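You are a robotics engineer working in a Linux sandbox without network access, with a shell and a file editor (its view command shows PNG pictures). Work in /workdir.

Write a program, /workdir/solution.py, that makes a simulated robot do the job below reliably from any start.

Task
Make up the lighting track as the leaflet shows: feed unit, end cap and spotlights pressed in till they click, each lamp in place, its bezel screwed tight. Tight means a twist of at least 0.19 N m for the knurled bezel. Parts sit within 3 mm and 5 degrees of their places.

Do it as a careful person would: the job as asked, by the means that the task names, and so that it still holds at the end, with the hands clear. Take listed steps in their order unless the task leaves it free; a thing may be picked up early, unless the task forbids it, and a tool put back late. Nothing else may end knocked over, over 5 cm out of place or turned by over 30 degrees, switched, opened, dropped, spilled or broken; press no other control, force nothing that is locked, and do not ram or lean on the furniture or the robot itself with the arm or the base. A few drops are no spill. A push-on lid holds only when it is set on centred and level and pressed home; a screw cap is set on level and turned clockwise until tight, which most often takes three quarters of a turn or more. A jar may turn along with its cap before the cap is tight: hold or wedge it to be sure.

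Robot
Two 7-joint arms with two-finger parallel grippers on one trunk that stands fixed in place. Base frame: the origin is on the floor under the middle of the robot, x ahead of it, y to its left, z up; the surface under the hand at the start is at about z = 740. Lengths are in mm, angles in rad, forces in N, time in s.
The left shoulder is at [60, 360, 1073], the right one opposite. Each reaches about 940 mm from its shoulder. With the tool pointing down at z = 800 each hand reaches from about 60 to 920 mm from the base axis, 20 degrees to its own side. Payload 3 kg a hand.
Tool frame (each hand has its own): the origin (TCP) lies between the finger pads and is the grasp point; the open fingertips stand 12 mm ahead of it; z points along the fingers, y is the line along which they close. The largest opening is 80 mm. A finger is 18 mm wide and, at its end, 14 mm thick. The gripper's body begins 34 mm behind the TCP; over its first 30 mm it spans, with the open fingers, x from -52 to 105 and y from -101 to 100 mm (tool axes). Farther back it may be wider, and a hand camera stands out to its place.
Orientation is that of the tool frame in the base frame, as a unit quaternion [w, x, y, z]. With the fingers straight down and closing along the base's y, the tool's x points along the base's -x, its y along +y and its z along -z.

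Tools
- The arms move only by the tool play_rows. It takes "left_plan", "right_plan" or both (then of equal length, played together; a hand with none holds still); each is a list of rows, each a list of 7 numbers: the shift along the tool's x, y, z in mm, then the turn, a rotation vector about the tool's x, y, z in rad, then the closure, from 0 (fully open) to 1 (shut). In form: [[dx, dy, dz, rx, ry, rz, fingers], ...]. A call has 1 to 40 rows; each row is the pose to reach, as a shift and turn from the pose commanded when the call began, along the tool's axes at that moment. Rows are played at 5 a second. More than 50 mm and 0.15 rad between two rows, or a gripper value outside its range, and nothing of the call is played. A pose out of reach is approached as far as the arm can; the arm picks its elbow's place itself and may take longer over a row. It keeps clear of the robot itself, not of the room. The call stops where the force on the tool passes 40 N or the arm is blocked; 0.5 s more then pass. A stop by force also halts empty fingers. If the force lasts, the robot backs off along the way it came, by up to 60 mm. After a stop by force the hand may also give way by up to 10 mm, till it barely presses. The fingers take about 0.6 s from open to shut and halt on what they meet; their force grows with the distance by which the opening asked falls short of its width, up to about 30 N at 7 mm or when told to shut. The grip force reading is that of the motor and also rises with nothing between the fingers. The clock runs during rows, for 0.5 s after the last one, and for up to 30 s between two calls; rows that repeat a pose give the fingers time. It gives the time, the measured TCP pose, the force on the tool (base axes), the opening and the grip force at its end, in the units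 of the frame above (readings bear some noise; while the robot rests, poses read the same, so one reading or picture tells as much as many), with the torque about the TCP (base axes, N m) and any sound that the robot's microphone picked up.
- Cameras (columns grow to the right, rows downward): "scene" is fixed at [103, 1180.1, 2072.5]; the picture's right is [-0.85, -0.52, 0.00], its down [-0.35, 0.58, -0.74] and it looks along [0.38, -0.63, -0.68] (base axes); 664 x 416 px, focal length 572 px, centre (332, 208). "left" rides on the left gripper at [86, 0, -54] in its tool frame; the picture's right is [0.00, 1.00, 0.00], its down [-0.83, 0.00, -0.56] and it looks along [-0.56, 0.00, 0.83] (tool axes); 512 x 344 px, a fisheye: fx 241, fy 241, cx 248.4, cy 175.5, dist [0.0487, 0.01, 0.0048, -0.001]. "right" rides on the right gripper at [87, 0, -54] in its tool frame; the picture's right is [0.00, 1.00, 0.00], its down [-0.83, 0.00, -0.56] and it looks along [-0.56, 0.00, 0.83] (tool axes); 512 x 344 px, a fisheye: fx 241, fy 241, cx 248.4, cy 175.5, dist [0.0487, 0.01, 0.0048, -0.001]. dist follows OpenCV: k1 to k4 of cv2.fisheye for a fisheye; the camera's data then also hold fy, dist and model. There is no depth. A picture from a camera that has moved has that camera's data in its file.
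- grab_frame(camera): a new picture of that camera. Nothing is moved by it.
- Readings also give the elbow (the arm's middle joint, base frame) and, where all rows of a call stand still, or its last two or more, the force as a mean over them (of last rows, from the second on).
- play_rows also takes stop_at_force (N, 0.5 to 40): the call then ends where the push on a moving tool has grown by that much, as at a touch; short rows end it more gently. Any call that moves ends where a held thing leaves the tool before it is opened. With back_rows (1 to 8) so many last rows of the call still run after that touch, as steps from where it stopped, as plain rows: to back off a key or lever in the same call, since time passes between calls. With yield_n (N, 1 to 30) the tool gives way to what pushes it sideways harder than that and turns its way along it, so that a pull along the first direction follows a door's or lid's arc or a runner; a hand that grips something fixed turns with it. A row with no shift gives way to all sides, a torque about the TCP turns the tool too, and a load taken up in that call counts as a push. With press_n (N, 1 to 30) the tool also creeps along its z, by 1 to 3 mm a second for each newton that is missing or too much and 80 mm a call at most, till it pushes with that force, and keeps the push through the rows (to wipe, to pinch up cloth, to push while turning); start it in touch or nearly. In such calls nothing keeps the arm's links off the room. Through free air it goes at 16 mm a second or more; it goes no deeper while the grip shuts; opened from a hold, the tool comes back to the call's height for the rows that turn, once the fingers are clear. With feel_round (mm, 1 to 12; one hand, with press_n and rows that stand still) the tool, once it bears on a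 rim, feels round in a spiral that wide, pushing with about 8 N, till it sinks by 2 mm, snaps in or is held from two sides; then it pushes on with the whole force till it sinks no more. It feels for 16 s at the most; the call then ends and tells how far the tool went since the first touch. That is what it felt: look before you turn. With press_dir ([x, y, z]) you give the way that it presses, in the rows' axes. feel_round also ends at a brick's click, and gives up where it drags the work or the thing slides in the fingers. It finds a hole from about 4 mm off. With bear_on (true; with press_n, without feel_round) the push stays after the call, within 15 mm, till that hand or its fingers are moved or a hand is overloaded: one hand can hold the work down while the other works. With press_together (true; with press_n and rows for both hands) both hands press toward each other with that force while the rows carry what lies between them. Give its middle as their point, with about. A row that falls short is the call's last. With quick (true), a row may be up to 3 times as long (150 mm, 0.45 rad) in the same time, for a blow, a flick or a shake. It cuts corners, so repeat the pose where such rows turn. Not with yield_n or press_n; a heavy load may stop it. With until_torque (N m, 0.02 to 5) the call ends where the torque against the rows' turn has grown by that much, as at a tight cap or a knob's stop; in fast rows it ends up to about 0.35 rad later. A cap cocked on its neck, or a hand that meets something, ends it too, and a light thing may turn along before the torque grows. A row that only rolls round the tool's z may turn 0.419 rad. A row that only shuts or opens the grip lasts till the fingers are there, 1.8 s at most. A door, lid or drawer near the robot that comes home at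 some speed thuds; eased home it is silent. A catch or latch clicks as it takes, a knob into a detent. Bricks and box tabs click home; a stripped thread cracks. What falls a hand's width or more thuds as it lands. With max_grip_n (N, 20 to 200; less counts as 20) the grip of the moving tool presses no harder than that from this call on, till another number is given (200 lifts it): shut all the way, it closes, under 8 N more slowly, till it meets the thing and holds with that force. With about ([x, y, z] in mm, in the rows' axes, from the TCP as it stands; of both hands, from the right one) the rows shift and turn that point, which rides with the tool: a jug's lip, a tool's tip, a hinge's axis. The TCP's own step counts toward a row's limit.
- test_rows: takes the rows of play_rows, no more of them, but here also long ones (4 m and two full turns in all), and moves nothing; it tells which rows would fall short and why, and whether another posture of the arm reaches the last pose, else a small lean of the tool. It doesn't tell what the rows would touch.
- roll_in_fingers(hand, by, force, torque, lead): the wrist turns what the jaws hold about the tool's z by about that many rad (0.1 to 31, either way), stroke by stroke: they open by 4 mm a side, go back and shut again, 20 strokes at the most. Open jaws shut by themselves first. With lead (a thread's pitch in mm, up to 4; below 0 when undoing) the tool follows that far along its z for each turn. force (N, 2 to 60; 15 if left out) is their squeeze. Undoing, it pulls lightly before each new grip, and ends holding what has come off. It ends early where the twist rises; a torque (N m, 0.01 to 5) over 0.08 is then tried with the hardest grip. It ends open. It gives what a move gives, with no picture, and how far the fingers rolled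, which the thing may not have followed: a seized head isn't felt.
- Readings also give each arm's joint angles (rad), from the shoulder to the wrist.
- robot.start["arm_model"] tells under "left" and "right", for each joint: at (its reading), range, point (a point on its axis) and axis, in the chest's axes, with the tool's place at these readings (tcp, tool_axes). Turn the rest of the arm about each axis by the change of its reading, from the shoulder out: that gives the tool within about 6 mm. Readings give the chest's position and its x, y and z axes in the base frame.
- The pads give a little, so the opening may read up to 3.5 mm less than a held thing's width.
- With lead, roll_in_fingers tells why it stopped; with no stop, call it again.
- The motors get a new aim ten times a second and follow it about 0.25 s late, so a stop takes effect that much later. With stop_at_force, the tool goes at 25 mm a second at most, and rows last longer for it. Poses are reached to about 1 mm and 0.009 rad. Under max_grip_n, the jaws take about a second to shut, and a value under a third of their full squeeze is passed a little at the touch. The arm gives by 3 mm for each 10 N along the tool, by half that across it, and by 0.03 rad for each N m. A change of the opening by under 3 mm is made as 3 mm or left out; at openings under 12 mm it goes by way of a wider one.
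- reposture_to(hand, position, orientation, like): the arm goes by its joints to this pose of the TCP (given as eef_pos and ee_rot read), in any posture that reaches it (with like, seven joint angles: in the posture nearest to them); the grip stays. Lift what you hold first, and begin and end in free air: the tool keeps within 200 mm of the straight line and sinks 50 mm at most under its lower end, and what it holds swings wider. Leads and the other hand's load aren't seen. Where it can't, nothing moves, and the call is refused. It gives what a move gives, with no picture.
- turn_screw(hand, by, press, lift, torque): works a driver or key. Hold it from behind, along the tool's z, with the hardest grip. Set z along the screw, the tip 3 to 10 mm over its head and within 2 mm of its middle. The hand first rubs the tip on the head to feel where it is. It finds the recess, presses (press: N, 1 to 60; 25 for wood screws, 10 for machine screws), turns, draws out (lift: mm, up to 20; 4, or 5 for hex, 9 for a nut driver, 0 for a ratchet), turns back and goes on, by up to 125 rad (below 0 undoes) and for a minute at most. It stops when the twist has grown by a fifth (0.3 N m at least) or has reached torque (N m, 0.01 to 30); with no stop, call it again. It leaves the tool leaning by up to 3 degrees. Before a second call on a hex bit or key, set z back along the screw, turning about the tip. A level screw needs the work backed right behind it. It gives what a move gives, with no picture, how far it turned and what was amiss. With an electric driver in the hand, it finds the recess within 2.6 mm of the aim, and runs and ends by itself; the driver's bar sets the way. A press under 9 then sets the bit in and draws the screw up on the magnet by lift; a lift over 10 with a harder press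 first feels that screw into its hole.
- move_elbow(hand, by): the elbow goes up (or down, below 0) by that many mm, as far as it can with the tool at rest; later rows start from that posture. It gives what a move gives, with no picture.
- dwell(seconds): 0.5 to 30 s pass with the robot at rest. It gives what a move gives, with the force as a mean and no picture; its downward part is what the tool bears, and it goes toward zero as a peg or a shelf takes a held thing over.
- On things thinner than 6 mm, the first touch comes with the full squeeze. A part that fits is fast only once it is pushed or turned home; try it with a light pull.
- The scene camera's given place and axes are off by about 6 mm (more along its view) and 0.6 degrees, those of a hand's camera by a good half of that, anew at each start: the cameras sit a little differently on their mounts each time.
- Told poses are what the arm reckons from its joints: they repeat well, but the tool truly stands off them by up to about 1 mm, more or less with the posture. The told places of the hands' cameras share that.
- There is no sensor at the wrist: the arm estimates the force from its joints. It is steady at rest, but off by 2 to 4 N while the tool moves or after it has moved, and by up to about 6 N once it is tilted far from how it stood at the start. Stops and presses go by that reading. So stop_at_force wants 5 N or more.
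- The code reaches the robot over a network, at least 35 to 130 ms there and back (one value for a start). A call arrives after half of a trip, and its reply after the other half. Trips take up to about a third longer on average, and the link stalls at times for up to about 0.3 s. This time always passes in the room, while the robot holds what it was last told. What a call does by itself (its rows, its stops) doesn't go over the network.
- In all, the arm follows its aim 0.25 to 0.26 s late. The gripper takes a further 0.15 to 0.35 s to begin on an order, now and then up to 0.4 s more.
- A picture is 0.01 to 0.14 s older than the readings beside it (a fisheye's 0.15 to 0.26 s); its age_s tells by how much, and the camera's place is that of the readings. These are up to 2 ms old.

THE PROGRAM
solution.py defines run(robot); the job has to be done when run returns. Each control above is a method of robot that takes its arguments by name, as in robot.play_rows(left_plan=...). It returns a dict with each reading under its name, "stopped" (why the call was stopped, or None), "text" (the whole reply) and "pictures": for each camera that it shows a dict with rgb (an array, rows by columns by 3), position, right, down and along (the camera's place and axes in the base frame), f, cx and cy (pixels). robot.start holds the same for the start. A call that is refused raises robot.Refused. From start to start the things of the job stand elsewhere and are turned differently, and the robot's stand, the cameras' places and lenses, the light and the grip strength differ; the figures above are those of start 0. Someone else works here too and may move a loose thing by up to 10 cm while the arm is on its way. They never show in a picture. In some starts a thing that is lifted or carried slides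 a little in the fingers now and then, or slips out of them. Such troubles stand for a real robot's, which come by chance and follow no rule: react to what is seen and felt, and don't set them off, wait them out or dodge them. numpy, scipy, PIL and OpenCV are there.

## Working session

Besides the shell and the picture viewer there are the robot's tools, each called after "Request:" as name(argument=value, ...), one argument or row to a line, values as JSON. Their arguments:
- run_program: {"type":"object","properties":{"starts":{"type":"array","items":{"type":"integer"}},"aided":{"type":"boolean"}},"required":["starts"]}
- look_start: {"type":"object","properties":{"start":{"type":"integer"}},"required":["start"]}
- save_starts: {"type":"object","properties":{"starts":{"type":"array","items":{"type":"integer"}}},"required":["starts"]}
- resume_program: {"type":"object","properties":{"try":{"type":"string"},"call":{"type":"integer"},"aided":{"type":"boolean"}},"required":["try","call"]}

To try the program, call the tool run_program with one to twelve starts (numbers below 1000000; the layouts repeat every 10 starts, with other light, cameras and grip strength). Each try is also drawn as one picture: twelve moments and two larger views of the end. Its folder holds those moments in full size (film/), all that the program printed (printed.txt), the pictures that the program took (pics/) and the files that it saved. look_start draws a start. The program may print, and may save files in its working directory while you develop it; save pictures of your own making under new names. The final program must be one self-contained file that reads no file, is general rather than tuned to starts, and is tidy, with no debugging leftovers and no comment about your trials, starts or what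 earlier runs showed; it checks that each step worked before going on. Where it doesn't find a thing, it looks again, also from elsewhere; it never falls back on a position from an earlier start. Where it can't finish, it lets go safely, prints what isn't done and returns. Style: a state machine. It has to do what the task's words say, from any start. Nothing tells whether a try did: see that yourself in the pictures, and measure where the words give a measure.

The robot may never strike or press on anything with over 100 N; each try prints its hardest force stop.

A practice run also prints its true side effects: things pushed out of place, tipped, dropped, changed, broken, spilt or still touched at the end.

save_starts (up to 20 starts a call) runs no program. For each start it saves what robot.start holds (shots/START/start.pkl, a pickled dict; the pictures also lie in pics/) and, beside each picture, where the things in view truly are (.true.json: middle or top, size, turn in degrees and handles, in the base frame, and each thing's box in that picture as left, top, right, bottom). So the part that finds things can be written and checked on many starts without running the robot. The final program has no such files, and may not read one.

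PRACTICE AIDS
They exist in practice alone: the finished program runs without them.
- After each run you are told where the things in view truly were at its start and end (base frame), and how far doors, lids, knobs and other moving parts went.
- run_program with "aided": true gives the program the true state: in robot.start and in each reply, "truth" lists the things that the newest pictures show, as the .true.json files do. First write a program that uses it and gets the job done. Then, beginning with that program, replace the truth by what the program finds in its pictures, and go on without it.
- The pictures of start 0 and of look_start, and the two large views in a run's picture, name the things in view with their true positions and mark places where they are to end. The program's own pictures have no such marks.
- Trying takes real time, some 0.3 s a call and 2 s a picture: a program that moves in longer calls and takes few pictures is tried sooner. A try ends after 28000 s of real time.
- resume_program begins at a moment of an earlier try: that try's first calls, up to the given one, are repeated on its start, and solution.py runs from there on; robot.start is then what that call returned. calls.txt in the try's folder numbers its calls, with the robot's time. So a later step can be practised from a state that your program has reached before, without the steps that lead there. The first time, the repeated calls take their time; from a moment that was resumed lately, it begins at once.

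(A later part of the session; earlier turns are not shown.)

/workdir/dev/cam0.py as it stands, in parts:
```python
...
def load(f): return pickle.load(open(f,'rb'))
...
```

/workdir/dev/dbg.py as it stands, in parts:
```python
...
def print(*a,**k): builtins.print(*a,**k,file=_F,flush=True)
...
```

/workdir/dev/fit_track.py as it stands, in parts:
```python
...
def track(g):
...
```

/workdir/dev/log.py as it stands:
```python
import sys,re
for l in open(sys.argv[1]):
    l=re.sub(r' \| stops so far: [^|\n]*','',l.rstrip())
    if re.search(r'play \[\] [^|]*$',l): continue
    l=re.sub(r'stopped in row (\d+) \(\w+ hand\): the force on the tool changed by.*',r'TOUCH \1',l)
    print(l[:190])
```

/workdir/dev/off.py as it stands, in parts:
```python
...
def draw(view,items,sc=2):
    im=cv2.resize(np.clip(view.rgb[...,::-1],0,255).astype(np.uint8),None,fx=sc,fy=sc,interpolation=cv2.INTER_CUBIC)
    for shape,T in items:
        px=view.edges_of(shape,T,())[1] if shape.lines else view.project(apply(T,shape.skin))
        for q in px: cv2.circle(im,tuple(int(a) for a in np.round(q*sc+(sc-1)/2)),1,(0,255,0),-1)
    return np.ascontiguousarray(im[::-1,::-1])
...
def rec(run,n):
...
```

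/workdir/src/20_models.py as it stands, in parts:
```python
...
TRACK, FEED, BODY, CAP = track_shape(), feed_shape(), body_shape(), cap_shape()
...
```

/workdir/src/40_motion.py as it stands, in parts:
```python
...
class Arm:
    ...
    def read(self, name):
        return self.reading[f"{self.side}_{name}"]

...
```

```bash
cd /workdir && export OMP_NUM_THREADS=1 OPENBLAS_NUM_THREADS=1; python3 dev/log.py runs/017_start49/log.txt | grep -E "fit (calib|insert|check)" | cut -c1-170 | head -16
python3 - <<'EOF'
import pickle,glob,collections,numpy as np
C=collections.Counter()
for f in sorted(glob.glob('/workdir/runs/01[4-7]_*/log.txt')):
    part=None; st=None; n=0
    for l in open(f):
        if l.startswith('APPROACH'): part=l.split()[2]
        elif l.startswith('  ') and not l.startswith('    '): st=l.split()[0]
        elif st=='press' and ' play [' in l:
            F=l.split(' play [')[1].split(']')[0]; g=float(l.split(' g')[1].split()[0])
            C[(part,F,'weak' if g<36 else 'strong','snap' in l)]+=1
for k in sorted(C): print(k,C[k])
c=pickle.load(open('/workdir/runs/017_start50/calls.pkl','rb'))
for x in c:
    if x[0] in(58,59,60,114): print(x[0],x[4])
EOF
cat > dev/t22.py <<'EOF'
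exec(open('/workdir/dev/off.py').read())
v,r,S=rec('017_start49',17); a=draw(v,[(TRACK,S.track.pose)],2)
v,r,S=rec('017_start49',18); b=draw(v,[(TRACK,S.track.pose)],2)
cv2.imwrite('/workdir/v/a.png',cv2.resize(np.hstack([a,b]),None,fx=.7,fy=.7,interpolation=cv2.INTER_AREA))
EOF
python3 dev/t22.py
```

```text
    fit calibrate v5 q0.93 d[ 6.   0.9 -1.7] rot[ 0.1 -0.   0.3] at[725.1 149.4 740.9] mount[-1.  -0.4  0.1][-0.1  0.2 -0.2]
    fit calibrate v5 q0.93 d[ 1.   0.9 -1.6] rot[ 0.1 -0.   0.2] at[725.2 149.4 740.9] mount[-0.9 -0.3  0.1][-0.1  0.2 -0.2]
    fit calibrate v5 q0.93 d[-3.9  1.  -1.6] rot[ 0.1 -0.   0.2] at[725.3 149.4 740.9] mount[-0.9 -0.3  0.1][-0.1  0.2 -0.2]
    fit calibrate v9 q0.94 d[ 2.8  0.6 -1.9] rot[ 0.1 -0.  -0.6] at[723. 150. 739.] mount[ 2.3 -1.5  2.7][ 0.1 -0.4  0.3]
    fit calibrate v9 q0.94 d[-2.2  0.6 -1.9] rot[ 0.1 -0.  -0.6] at[723. 150. 739.] mount[ 2.3 -1.5  2.7][ 0.1 -0.4  0.3]
    fit calibrate v9 q0.94 d[-7.1  0.6 -1.9] rot[ 0.1 -0.  -0.6] at[723. 150. 739.] mount[ 2.2 -1.5  2.7][ 0.1 -0.4  0.2]
    fit insert v14 q0.93 d[-0.4  0.9  0.5] rot[ 0.  -0.   0.1] at[722.6 150.9 739.5]
    fit check v15 q0.80 d[0.3 0.1 0.4] rot[-0.2  0.3 -0.7] err[-0.4  0.9  0.4] yaw-1.3 tilt0.3/0
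    fit insert v17 q0.34 d[0.1 0.8 0.9] rot[-0.  0. -0.] at[723.1 150.8 739.9]
    fit check v18 q0.44 d[-1.3  1.6 -0.6] rot[ 0.  -0.1 -1.1] err[-5.8  0.5 -1.5] yaw0.2 tilt0.3/0
    fit insert v25 q0.95 d[2.1 0.4 0.6] rot[-0.  0. -0.] at[725.1 150.4 739.5]
    fit check v26 q0.90 d[0.5 0.  0. ] rot[-0.   0.1  0.3] err[ 0.3  0.2 -0.5] yaw-0.4 tilt0.2/0
    fit insert v28 q0.90 d[1.1 0.1 0.7] rot[-0.   0.  -0.1] at[724.  150.1 739.6]
    fit check v29 q0.89 d[ 1.  -0.3 -0.9] rot[-0.1  0.   0. ] err[ 0.9 -0.3 -1.1] yaw-0.7 tilt0.0/0
    fit insert v31 q0.85 d[ 3.6 -0.1  0.3] rot[-0.   0.   0.1] at[726.6 149.9 739.3]
    fit check v32 q0.90 d[ 0.5 -1.   0.9] rot[-0.4 -0.1  0.4] err[ 0.7 -1.  -0.1] yaw-0.3 tilt0.3/0
('cap', '10.0', 'strong', False) 1
('cap', '10.0', 'weak', False) 3
('cap', '26.0', 'strong', False) 1
('cap', '26.0', 'strong', True) 7
('cap', '26.0', 'weak', False) 3
('cap', '26.0', 'weak', True) 12
('cap', '32.0', 'strong', False) 1
('cap', '32.0', 'weak', False) 3
('spotlight', '26.0', 'strong', True) 20
('spotlight', '26.0', 'weak', True) 47
('unit', '10.0', 'strong', False) 2
('unit', '26.0', 'strong', False) 2
('unit', '26.0', 'strong', True) 7
('unit', '26.0', 'weak', True) 16
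('unit', '32.0', 'strong', False) 2
58 {'stopped': None, 'clock': 162.3, 'right_eef_pos': [725.8, -39.2, 789.6], 'right_ee_rot': [0.001, 0.707, -0.707, 0.002], 'right_wrist_force': [-0.8, 1.2, 7.0], 'right_moment': [-0.01, -0.16, 0.16], 'right_gripper_width': 35.3, 'right_grasp_force': 30.9, 'right_joint angles': [0.407, 0.965, 0.058, 1.319, -0.066, 0.859, -1.087], 'right_elbow': [340.1, -234.0, 1185.1], "right joints allow a turn about the tool's z of": [3.491, -2.793]}
59 {'stopped': "stopped in row 11 (right hand): the force on the tool changed by as much as was asked; the commanded pose now lies on the row's line, as far along as the tool got", 'clock': 165.2, 'right_eef_pos': [726.0, -39.1, 789.7], 'right_ee_rot': [0.002, 0.708, -0.707, -0.003], 'right_wrist_force': [-2.1, 1.0, 6.2], 'right_moment': [-0.01, -0.28, 0.13], 'right_gripper_width': 35.3, 'right_grasp_force': 30.7, 'right_joint angles': [0.401, 0.97, 0.065, 1.309, -0.065, 0.871, -1.093], 'right_elbow': [341.1, -234.8, 1184.0], "right joints allow a turn about the tool's z of": [3.491, -2.793]}
60 {'stopped': "stopped in row 14 (right hand): the force on the tool changed by as much as was asked; the commanded pose now lies on the row's line, as far along as the tool got", 'clock': 168.5, 'right_eef_pos': [726.2, -39.2, 789.7], 'right_ee_rot': [0.003, 0.708, -0.707, -0.004], 'right_wrist_force': [-3.2, 1.5, 5.1], 'right_moment': [-0.05, -0.27, 0.26], 'right_gripper_width': 35.3, 'right_grasp_force': 30.6, 'right_joint angles': [0.398, 0.972, 0.068, 1.306, -0.066, 0.874, -1.094], 'right_elbow': [340.8, -236.0, 1183.1], "right joints allow a turn about the tool's z of": [3.491, -2.793]}
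114 {'stopped': "stopped in row 10 (right hand): the force on the tool changed by as much as was asked; the commanded pose now lies on the row's line, as far along as the tool got", 'clock': 314.3, 'right_eef_pos': [726.2, -39.7, 788.9], 'right_ee_rot': [0.005, 0.0, 1.0, 0.005], 'right_wrist_force': [-0.4, -0.3, 3.8], 'right_moment': [0.05, -0.12, 0.27], 'right_gripper_width': 30.4, 'right_grasp_force': 30.6, 'right_joint angles': [0.353, 0.965, 0.127, 1.333, -0.134, 0.84, 0.515], 'right_elbow': [344.0, -244.0, 1185.9], "right joints allow a turn about the tool's z of": [1.92, -4.538], 'heard': 'snap'}
```

View /workdir/v/a.png

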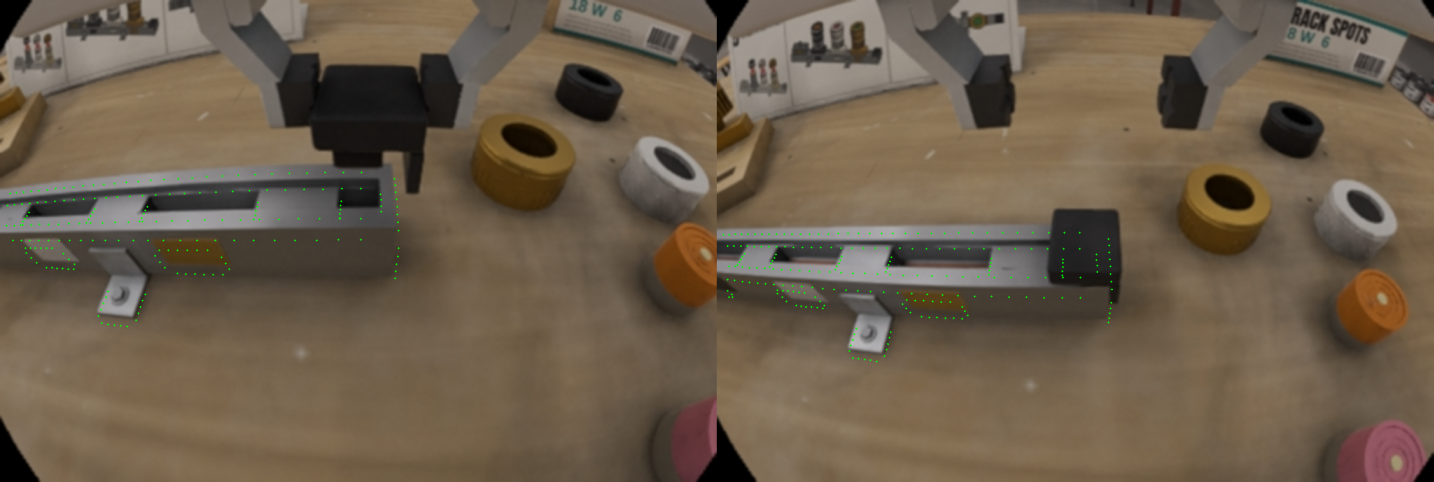

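```bash
cd /workdir; ls; ls runs | tail -20; wc -l src/*.py; ls dev
```

```text
__pycache__
dev
pics
runs
shots
solution.py
src
src_v1
src_v2
src_v3
start0
v
016_start20
016_start26
016_start28
016_start36
016_start37
016_start38
016_start41
016_start43
017_start44
017_start45
017_start46
017_start47
017_start48
017_start49
017_start50
017_start51
017_start52
017_start53
017_start56
017_start58
  235 src/10_geometry.py
  135 src/20_models.py
  453 src/30_vision.py
  182 src/40_motion.py
  346 src/50_planning.py
  451 src/60_job.py
 1802 total
build.py
cam0.py
dbg.py
drop.py
drops.py
eng.py
exp2.py
exp3.py
exp4.py
exp5.py
exp6.py
exp7.py
fit_track.py
lib0.py
log.py
mont.py
off.py
sb.sh
scene10.pkl
scene11.pkl
scene12.pkl
scene13.pkl
scene14.pkl
scene15.pkl
scene16.pkl
scene17.pkl
scene18.pkl
scene19.pkl
t1.py
t10.py
t11.py
t12.py
t13.py
t14.py
t15.py
t16.py
t17.py
t18.py
t19.py
t2.py
t20.py
t21.py
t22.py
t23.py
t24.py
t3.py
t4.py
t5.py
t6.py
t7.py
t8.py
t9.py
v.py
```

```bash
cd /workdir; cat src/10_geometry.py src/20_models.py
```

```text
"""Make up a lighting track with a two-armed robot.

The hand cameras find every part by its colour and fix its pose by fitting the edges of a
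model.  A planner picks a grasp that is in reach and clear of everything else, both where the
part lies and where it goes.  A state machine takes the parts in the leaflet's order and checks
each step by touch, sound and sight.  Lengths are in mm, angles in rad, forces in N; poses are
4 x 4 matrices in the base frame.
"""
import itertools
import re
from contextlib import suppress
from dataclasses import dataclass, field, replace
from enum import Enum, auto
from functools import lru_cache

import cv2
import numpy as np
from scipy.spatial import ConvexHull
from scipy.spatial.transform import Rotation

TABLE = 740.0
WORKSPACE = ((400.0, 1060.0), (-520.0, 860.0))      # x and y range in which parts are sought
UP = np.array([0.0, 0.0, 1.0])
DOWN = np.diag([-1.0, 1.0, -1.0])                   # the tool's axes with the fingers straight down

inv = np.linalg.inv
norm = np.linalg.norm


# ---------------------------------------------------------------------------- poses and solids

def turn(x=0.0, y=0.0, z=0.0):
    return Rotation.from_rotvec([x, y, z]).as_matrix()


def turn_vector(R):
    return Rotation.from_matrix(R).as_rotvec()


def frame(p=(0.0, 0.0, 0.0), R=None):
    T = np.eye(4)
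    T[:3, 3] = p
    if R is not None:
        T[:3, :3] = R
    return T


def apply(T, points):
    return np.asarray(points, float) @ T[:3, :3].T + T[:3, 3]


def shifted(T, by):
    return frame(by) @ T


def spun(T, by):
    """T turned about its own z."""
    return T @ frame(R=turn(z=by))


def lifted(T, by):
    return shifted(T, by * UP)


def angle_between(A, B):
    return norm(turn_vector(A[:3, :3].T @ B[:3, :3]))


def wrap(angle):
    return (angle + np.pi) % (2 * np.pi) - np.pi


def grid(*axes):
    return np.stack(np.meshgrid(*axes, indexing="ij"), -1).reshape(-1, len(axes))


class Box:
    def __init__(self, xs, ys, zs):
        self.low, self.high = np.sort(np.array([xs, ys, zs], float)).T

    def span(self, origin, rays, grow):
        """The stretch of each ray that lies inside."""
        a, b = (self.low - grow - origin) / rays, (self.high + grow - origin) / rays
        return np.minimum(a, b).max(1), np.maximum(a, b).min(1)

    def distance(self, points):
        gap = np.maximum(self.low - points, points - self.high)
        return norm(np.maximum(gap, 0), axis=1) + np.minimum(gap.max(1), 0)

    def skin(self, step):
        points = grid(*[np.linspace(a, b, 2 + int((b - a) / step)) for a, b in zip(self.low, self.high)])
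        return points[self.distance(points) > -1e-6]


class Tube:
    """A cylinder about z, with or without a bore."""

    def __init__(self, radius, zs, bore=0.0):
        self.radius, self.bore = radius, bore
        self.low, self.high = np.array([[-radius, -radius, zs[0]], [radius, radius, zs[1]]], float)

    def span(self, origin, rays, grow):
        a, b = (rays[:, :2] ** 2).sum(1), rays[:, :2] @ origin[:2]

        def within(radius):
            square = b * b - a * (origin[:2] @ origin[:2] - radius ** 2)
            root = np.sqrt(np.maximum(square, 0))
            return np.where(square > 0, (-b - root) / a, np.inf), np.where(square > 0, (root - b) / a, -np.inf)

        enter, leave = within(self.radius + grow)
        ends = np.array([[self.low[2] - grow], [self.high[2] + grow]]) - origin[2]
        enter = np.maximum(enter, (ends / rays[:, 2]).min(0))
        leave = np.minimum(leave, (ends / rays[:, 2]).max(0))
        if self.bore:
            first, last = within(self.bore - grow)
            enter = np.where((first <= enter) & (enter < last), last, enter)
        return enter, leave

    def distance(self, points):
        radial = norm(points[:, :2], axis=1) - self.radius
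        axial = np.maximum(self.low[2] - points[:, 2], points[:, 2] - self.high[2])
        return np.hypot(np.maximum(radial, 0), np.maximum(axial, 0)) + np.minimum(np.maximum(radial, axial), 0)

    def skin(self, step):
        heights = np.linspace(self.low[2], self.high[2], 2 + int((self.high[2] - self.low[2]) / step))
        return np.vstack([circle(self.radius, z, 4 + int(7 * self.radius / step))[:, :3] for z in heights])


def cast(solids, T, eye, rays, grow=0.0):
    """How many ray lengths it is from the eye to the solids at pose T; inf where they are missed."""
    origin, rays = apply(inv(T), eye), rays @ T[:3, :3]
    rays = np.where(np.abs(rays) < 1e-9, 1e-9, rays)
    depth = np.full(len(rays), np.inf)
    for solid in solids:
        enter, leave = solid.span(origin, rays, grow)
        depth = np.where((enter < leave) & (leave > 0), np.minimum(depth, enter), depth)
    return depth


# Edges are sampled as rows of a point and a unit tangent.

def line(a, b, count):
    a, b = np.array(a, float), np.array(b, float)
    along = np.arange(1, count + 1)[:, None] / (count + 1)
    return np.c_[a + along * (b - a), np.tile((b - a) / norm(b - a), (count, 1))]


def circle(radius, z, count=40):
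    a = np.arange(count) * 2 * np.pi / count
    return np.c_[radius * np.cos(a), radius * np.sin(a), np.full(count, z), -np.sin(a), np.cos(a), 0 * a]


def outline(corners, spacing):
    return np.vstack([line(a, b, max(2, int(norm(np.subtract(a, b)) / spacing)))
                      for a, b in zip(corners, corners[1:] + corners[:1])])


def box_edges(box, spacing):
    (x0, y0, z0), (x1, y1, z1) = box.low, box.high
    corners = [(x0, y0), (x1, y0), (x1, y1), (x0, y1)]
    return np.vstack([outline([(*c, z) for c in corners], spacing) for z in (z0, z1)]
                     + [line((*c, z0), (*c, z1), max(2, int((z1 - z0) / spacing))) for c in corners])


def sticker(xs, y, zs):
    return outline([(xs[0], y, zs[0]), (xs[1], y, zs[0]), (xs[1], y, zs[1]), (xs[0], y, zs[1])], 5)


@dataclass(eq=False)
class Shape:
    """A rigid model."""
    solids: list
    lines: list = field(default_factory=list)
    flanks: tuple = ()              # (radius, z range) of cylinders whose outline shows
    coloured: int = None            # so many of the solids have the part's colour, the others are grey
    spins: int = 1                  # in so many turns about its z it looks the same

    @property
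    def round(self):
        return self.spins > 2

    def __post_init__(self):
        low = np.min([s.low for s in self.solids], 0)
        high = np.max([s.high for s in self.solids], 0)
        self.coloured = self.coloured or len(self.solids)
        self.centre, self.radius = (low + high) / 2, norm(high - low) / 2
        self.bounds = Box(*zip(low, high))
        self.skin = np.vstack([s.skin(max(7.0, self.radius / 14)) for s in self.solids])
        self.hull = self.skin[ConvexHull(self.skin).vertices]

    def edges(self, eye):
        """The edges for an eye that is given in the shape's own frame."""
        edges = list(self.lines)
        for radius, (z0, z1) in self.flanks:
            spread = np.arccos(min(1.0, radius / norm(eye[:2])))
            for a in np.arctan2(eye[1], eye[0]) + np.array([-spread, spread]):
                x, y = radius * np.cos(a), radius * np.sin(a)
                edges.append(line((x, y, z0), (x, y, z1), max(2, int((z1 - z0) / 2.5))))
        return np.vstack(edges)

    def distance(self, T, points):
        points = apply(inv(T), points)
        return np.min([s.distance(points) for s in self.solids], 0)


def gap_between(a, A, b, B, far=30.0):
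    """The distance between shape a at pose A and shape b at pose B, or far if it is more."""
    gap = far
    if norm(apply(A, a.centre) - apply(B, b.centre)) < a.radius + b.radius + far:
        for skin, shape, T in ((a.skin, b, inv(B) @ A), (b.skin, a, inv(A) @ B)):
            points = apply(T, skin)
            points = points[shape.bounds.distance(points) < gap]
            if len(points):
                gap = min(gap, *(solid.distance(points).min() for solid in shape.solids))
    return gap


def lowest(shape, T):
    return apply(T, shape.hull)[:, 2].min()


def highest(shape, T):
    return apply(T, shape.hull)[:, 2].max()


def alike_poses(shape, T):
    """The poses in which a shape looks as it does at T."""
    return [spun(T, 2 * np.pi * k / shape.spins) for k in range(shape.spins)]


def turn_between(shape, A, B):
    """The angle between two poses of a shape, leaving aside what can't be seen."""
    if shape.round:
        return np.arccos(np.clip(A[:3, 2] @ B[:3, 2], -1, 1))
    return min(angle_between(A, each) for each in alike_poses(shape, B))
# ---------------------------------------------------------------------------- the things

# The track's x runs from the feed end to the cap end, its stickers face -y, and z = 0 is the
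# table.  Parts that click in have their origin on the face that comes to lie on the track.
TRACK_TOP = 36.0
POCKETS = (-155.0, -65.0, 25.0, 115.0)
CAP_POCKET = 186.0
TONGUE = 16.0
LONG_TONGUE = Box((-26, 26), (-7, 7), (-TONGUE, 0))
BLOCK_TOP = 22.0
CUP_FLOOR, CUP_RIM = 84.0, 104.0    # heights on a spotlight body
BEZEL_TIGHT = 92.3                  # height of a tight bezel's lower edge on the body
THREAD_TRAVEL, THREAD_PITCH = 3.0, 1.5
FINGERTIP = 12.0                    # how far the fingers stand ahead of the TCP


def track_shape():
    top, web = TRACK_TOP, TRACK_TOP - 5
    solids = [Box((194, 200), (-8, 8), (0, top)), Box((-200, 200), (-8, 8), (0, 17))]
    lines = [line((200, -18, top), (200, 18, top), 8), line((194, -8, top), (194, 8, top), 4)]
    for side in (-1, 1):
        solids.append(Box((-200, 200), (8 * side, 18 * side), (0, top)))
        lines += [line((-200, y * side, top), (194, y * side, top), 50) for y in (8, 18)]
        lines += [line((x, 18 * side, 5), (x, 18 * side, top), 5) for x in (-200, 200)]
        for x in (-110, 70):
            solids.append(Box((x - 12, x + 12), (18 * side, 42 * side), (0, 2.5)))
            lines.append(line((x - 12, 42 * side, 2.5), (x + 12, 42 * side, 2.5), 5))
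            lines += [line((x + dx, 21 * side, 2.5), (x + dx, 42 * side, 2.5), 5) for dx in (-12, 12)]
    ends = [-200] + [x + dx for x in POCKETS for dx in (-28, 28)] + [CAP_POCKET - 8]
    solids += [Box(xs, (-9, 9), (0, web)) for xs in zip(ends[::2], ends[1::2])]
    lines += [line((x, -8, web), (x, 8, web), 6) for x in ends]
    lines += [sticker((x - 16, x + 16), -18.2, (12, 30)) for x in POCKETS[1:]]
    return Shape(solids, lines)


def feed_shape():
    case, rounded = (Box((-36.6, 36.6), (-17.7, 17.7), (0, top)) for top in (30, 28.3))
    return Shape([case, Tube(8.7, (30, 48)), LONG_TONGUE],
                 [box_edges(rounded, 5), box_edges(LONG_TONGUE, 5)] + [sticker((-17, 17), y, (7, 21)) for y in (-18, 18)],
                 [(8.2, (36, 45))], coloured=2, spins=2)


def body_shape():
    base = Box((-32.7, 32.7), (-14.5, 14.5), (0, 19.5))
    return Shape([base, Tube(6, (19, 30)), Tube(25, (30, 62)), Tube(26, (62, CUP_FLOOR)),
                  Tube(26, (CUP_FLOOR, 90), 19.5), Tube(23.6, (90, CUP_RIM), 19.5), LONG_TONGUE],
                 [box_edges(base, 4), circle(23.6, CUP_RIM), circle(19.5, CUP_RIM), circle(26, 62)],
                 [(26, (63, 88)), (23.6, (92, 103)), (6, (20, 30))], coloured=6, spins=2)


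def cap_shape():
    solids = [Box((-11.3, 19.3), (-17.7, 17.7), (0, 12.6)), Box((-7, 7), (-7, 7), (-15, 0)),
              Box((15.3, 19.3), (-17.7, 17.7), (-15, 0))]
    return Shape(solids, [box_edges(solids[0], 3.5)]
                 + [line((x, y, -14), (x, y, -1), 4) for box in solids[1:] for x, y in
                    grid([box.low[0], box.high[0]], [box.low[1], box.high[1]])]
                 + [outline([(15.3, -17.7, -15), (19.3, -17.7, -15), (19.3, 17.7, -15), (15.3, 17.7, -15)], 6)])


TRACK, FEED, BODY, CAP = track_shape(), feed_shape(), body_shape(), cap_shape()
LAMP = Shape([Tube(19, (12.5, 31.6)), Tube(18.5, (0, 12.5))],
             [circle(19, 31.6), circle(19, 12.5), circle(18.5, 0.5), circle(3.5, 31.8, 12)],
             [(19, (14, 30)), (18.5, (2, 11))], coloured=1, spins=48)
BEZEL = Shape([Tube(27.7, (26, 28.7), 16), Tube(28, (0, 26), 24.5)],
              [circle(27.7, 28.7), circle(16, 28.7), circle(16, 26), circle(28, 0.5), circle(24.5, 0)],
              [(28, (3, 24))], spins=48)
BLOCK = Shape([Box((-95, 95), (-72, 72), (0, BLOCK_TOP))])
SHEET = Shape([Box((-210, 210), (0, 12), (0, 300))])    # the leaflet, hinged back about its x
SHEET_LEAN = turn(x=-0.49)


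@dataclass(eq=False)
class Thing:
    name: str
    shape: Shape
    colour: str
    step: int = 0                   # its number in the leaflet
    host: object = None             # what it goes on,
    place: tuple = None             # and where in that thing's frame
    needs: object = None            # what has to be there before it
    pose: np.ndarray = None
    done: bool = False
    fast: bool = False              # it has clicked or is tight
    tumbled: bool = False           # it had to be searched for, and may not stand as it was supplied
    last_seen: np.ndarray = None    # where to begin the search while its pose is unknown
    taken_from: np.ndarray = None
    reachable_at: np.ndarray = None     # a place where it was found to stay within reach
    setbacks: int = 0
    relays: int = 0                 # how often it was set down on the table
    searches: int = 0               # that have failed in a row
    blocked: int = 0                # how often no grasp was found for it
    bad_tools: list = field(default_factory=list)       # tool poses that did not work for it

    def centre(self):
        return apply(self.pose, self.shape.centre)

    def seat(self):
        host = self.host
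        return (host.pose if host.done else host.seat()) @ frame(self.place)

    def on_seat(self, within):
        seat = self.seat()
        return norm(self.pose[:3, 3] - seat[:3, 3]) < within and turn_between(self.shape, self.pose, seat) < 0.03 * within

    def rank(self):
        """Its place in the queue: the leaflet's, unless other parts keep the hand from it."""
        return self.blocked // 2, self.step

    def go_missing(self, near):
        self.pose, self.last_seen = None, near


def leaflet_parts(track):
    """What the leaflet puts on the track."""
    parts = [Thing("feed unit", FEED, "grey", 1, track, (POCKETS[0], 0, TRACK_TOP), track),
             Thing("end cap", CAP, "black", 2, track, (CAP_POCKET, 0, TRACK_TOP), track)]
    for x, finish, tint in zip(POCKETS[1:], ("black", "white", "gold"), ("orange", "pink", "green")):
        body = Thing(f"{finish} spotlight", BODY, finish, 3, track, (x, 0, TRACK_TOP), track)
        lamp = Thing(f"{tint} lamp", LAMP, tint, 4, body, (0, 0, CUP_FLOOR), body)
        parts += [body, lamp, Thing(f"{finish} bezel", BEZEL, finish, 5, body, (0, 0, BEZEL_TIGHT), lamp)]
    return sorted(parts, key=lambda part: part.step)


@lru_cache(maxsize=None)
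def fingers(opening):
    return Shape([Box((-half, half), (side * (opening / 2 + inner), side * (opening / 2 + outer)), zs)
                  for side in (-1, 1)
                  for half, inner, outer, zs in ((9, 0, 14, (-6, FINGERTIP)), (10, 10, 22, (-16, -6)), (11, 12, 28, (-34, -16)))])


PALM = Shape([Box((-21, 21), (-102, 102), (-60, -34)), Box((-30, 30), (-104, 104), (-118, -60)),
              Box((-53, -28), (-17, 17), (-84, -43)), Box((74, 110), (-16, 16), (-86, -47)),
              Box((30, 74), (-8, 8), (-100, -72)), Tube(47, (-290, -105))])
```

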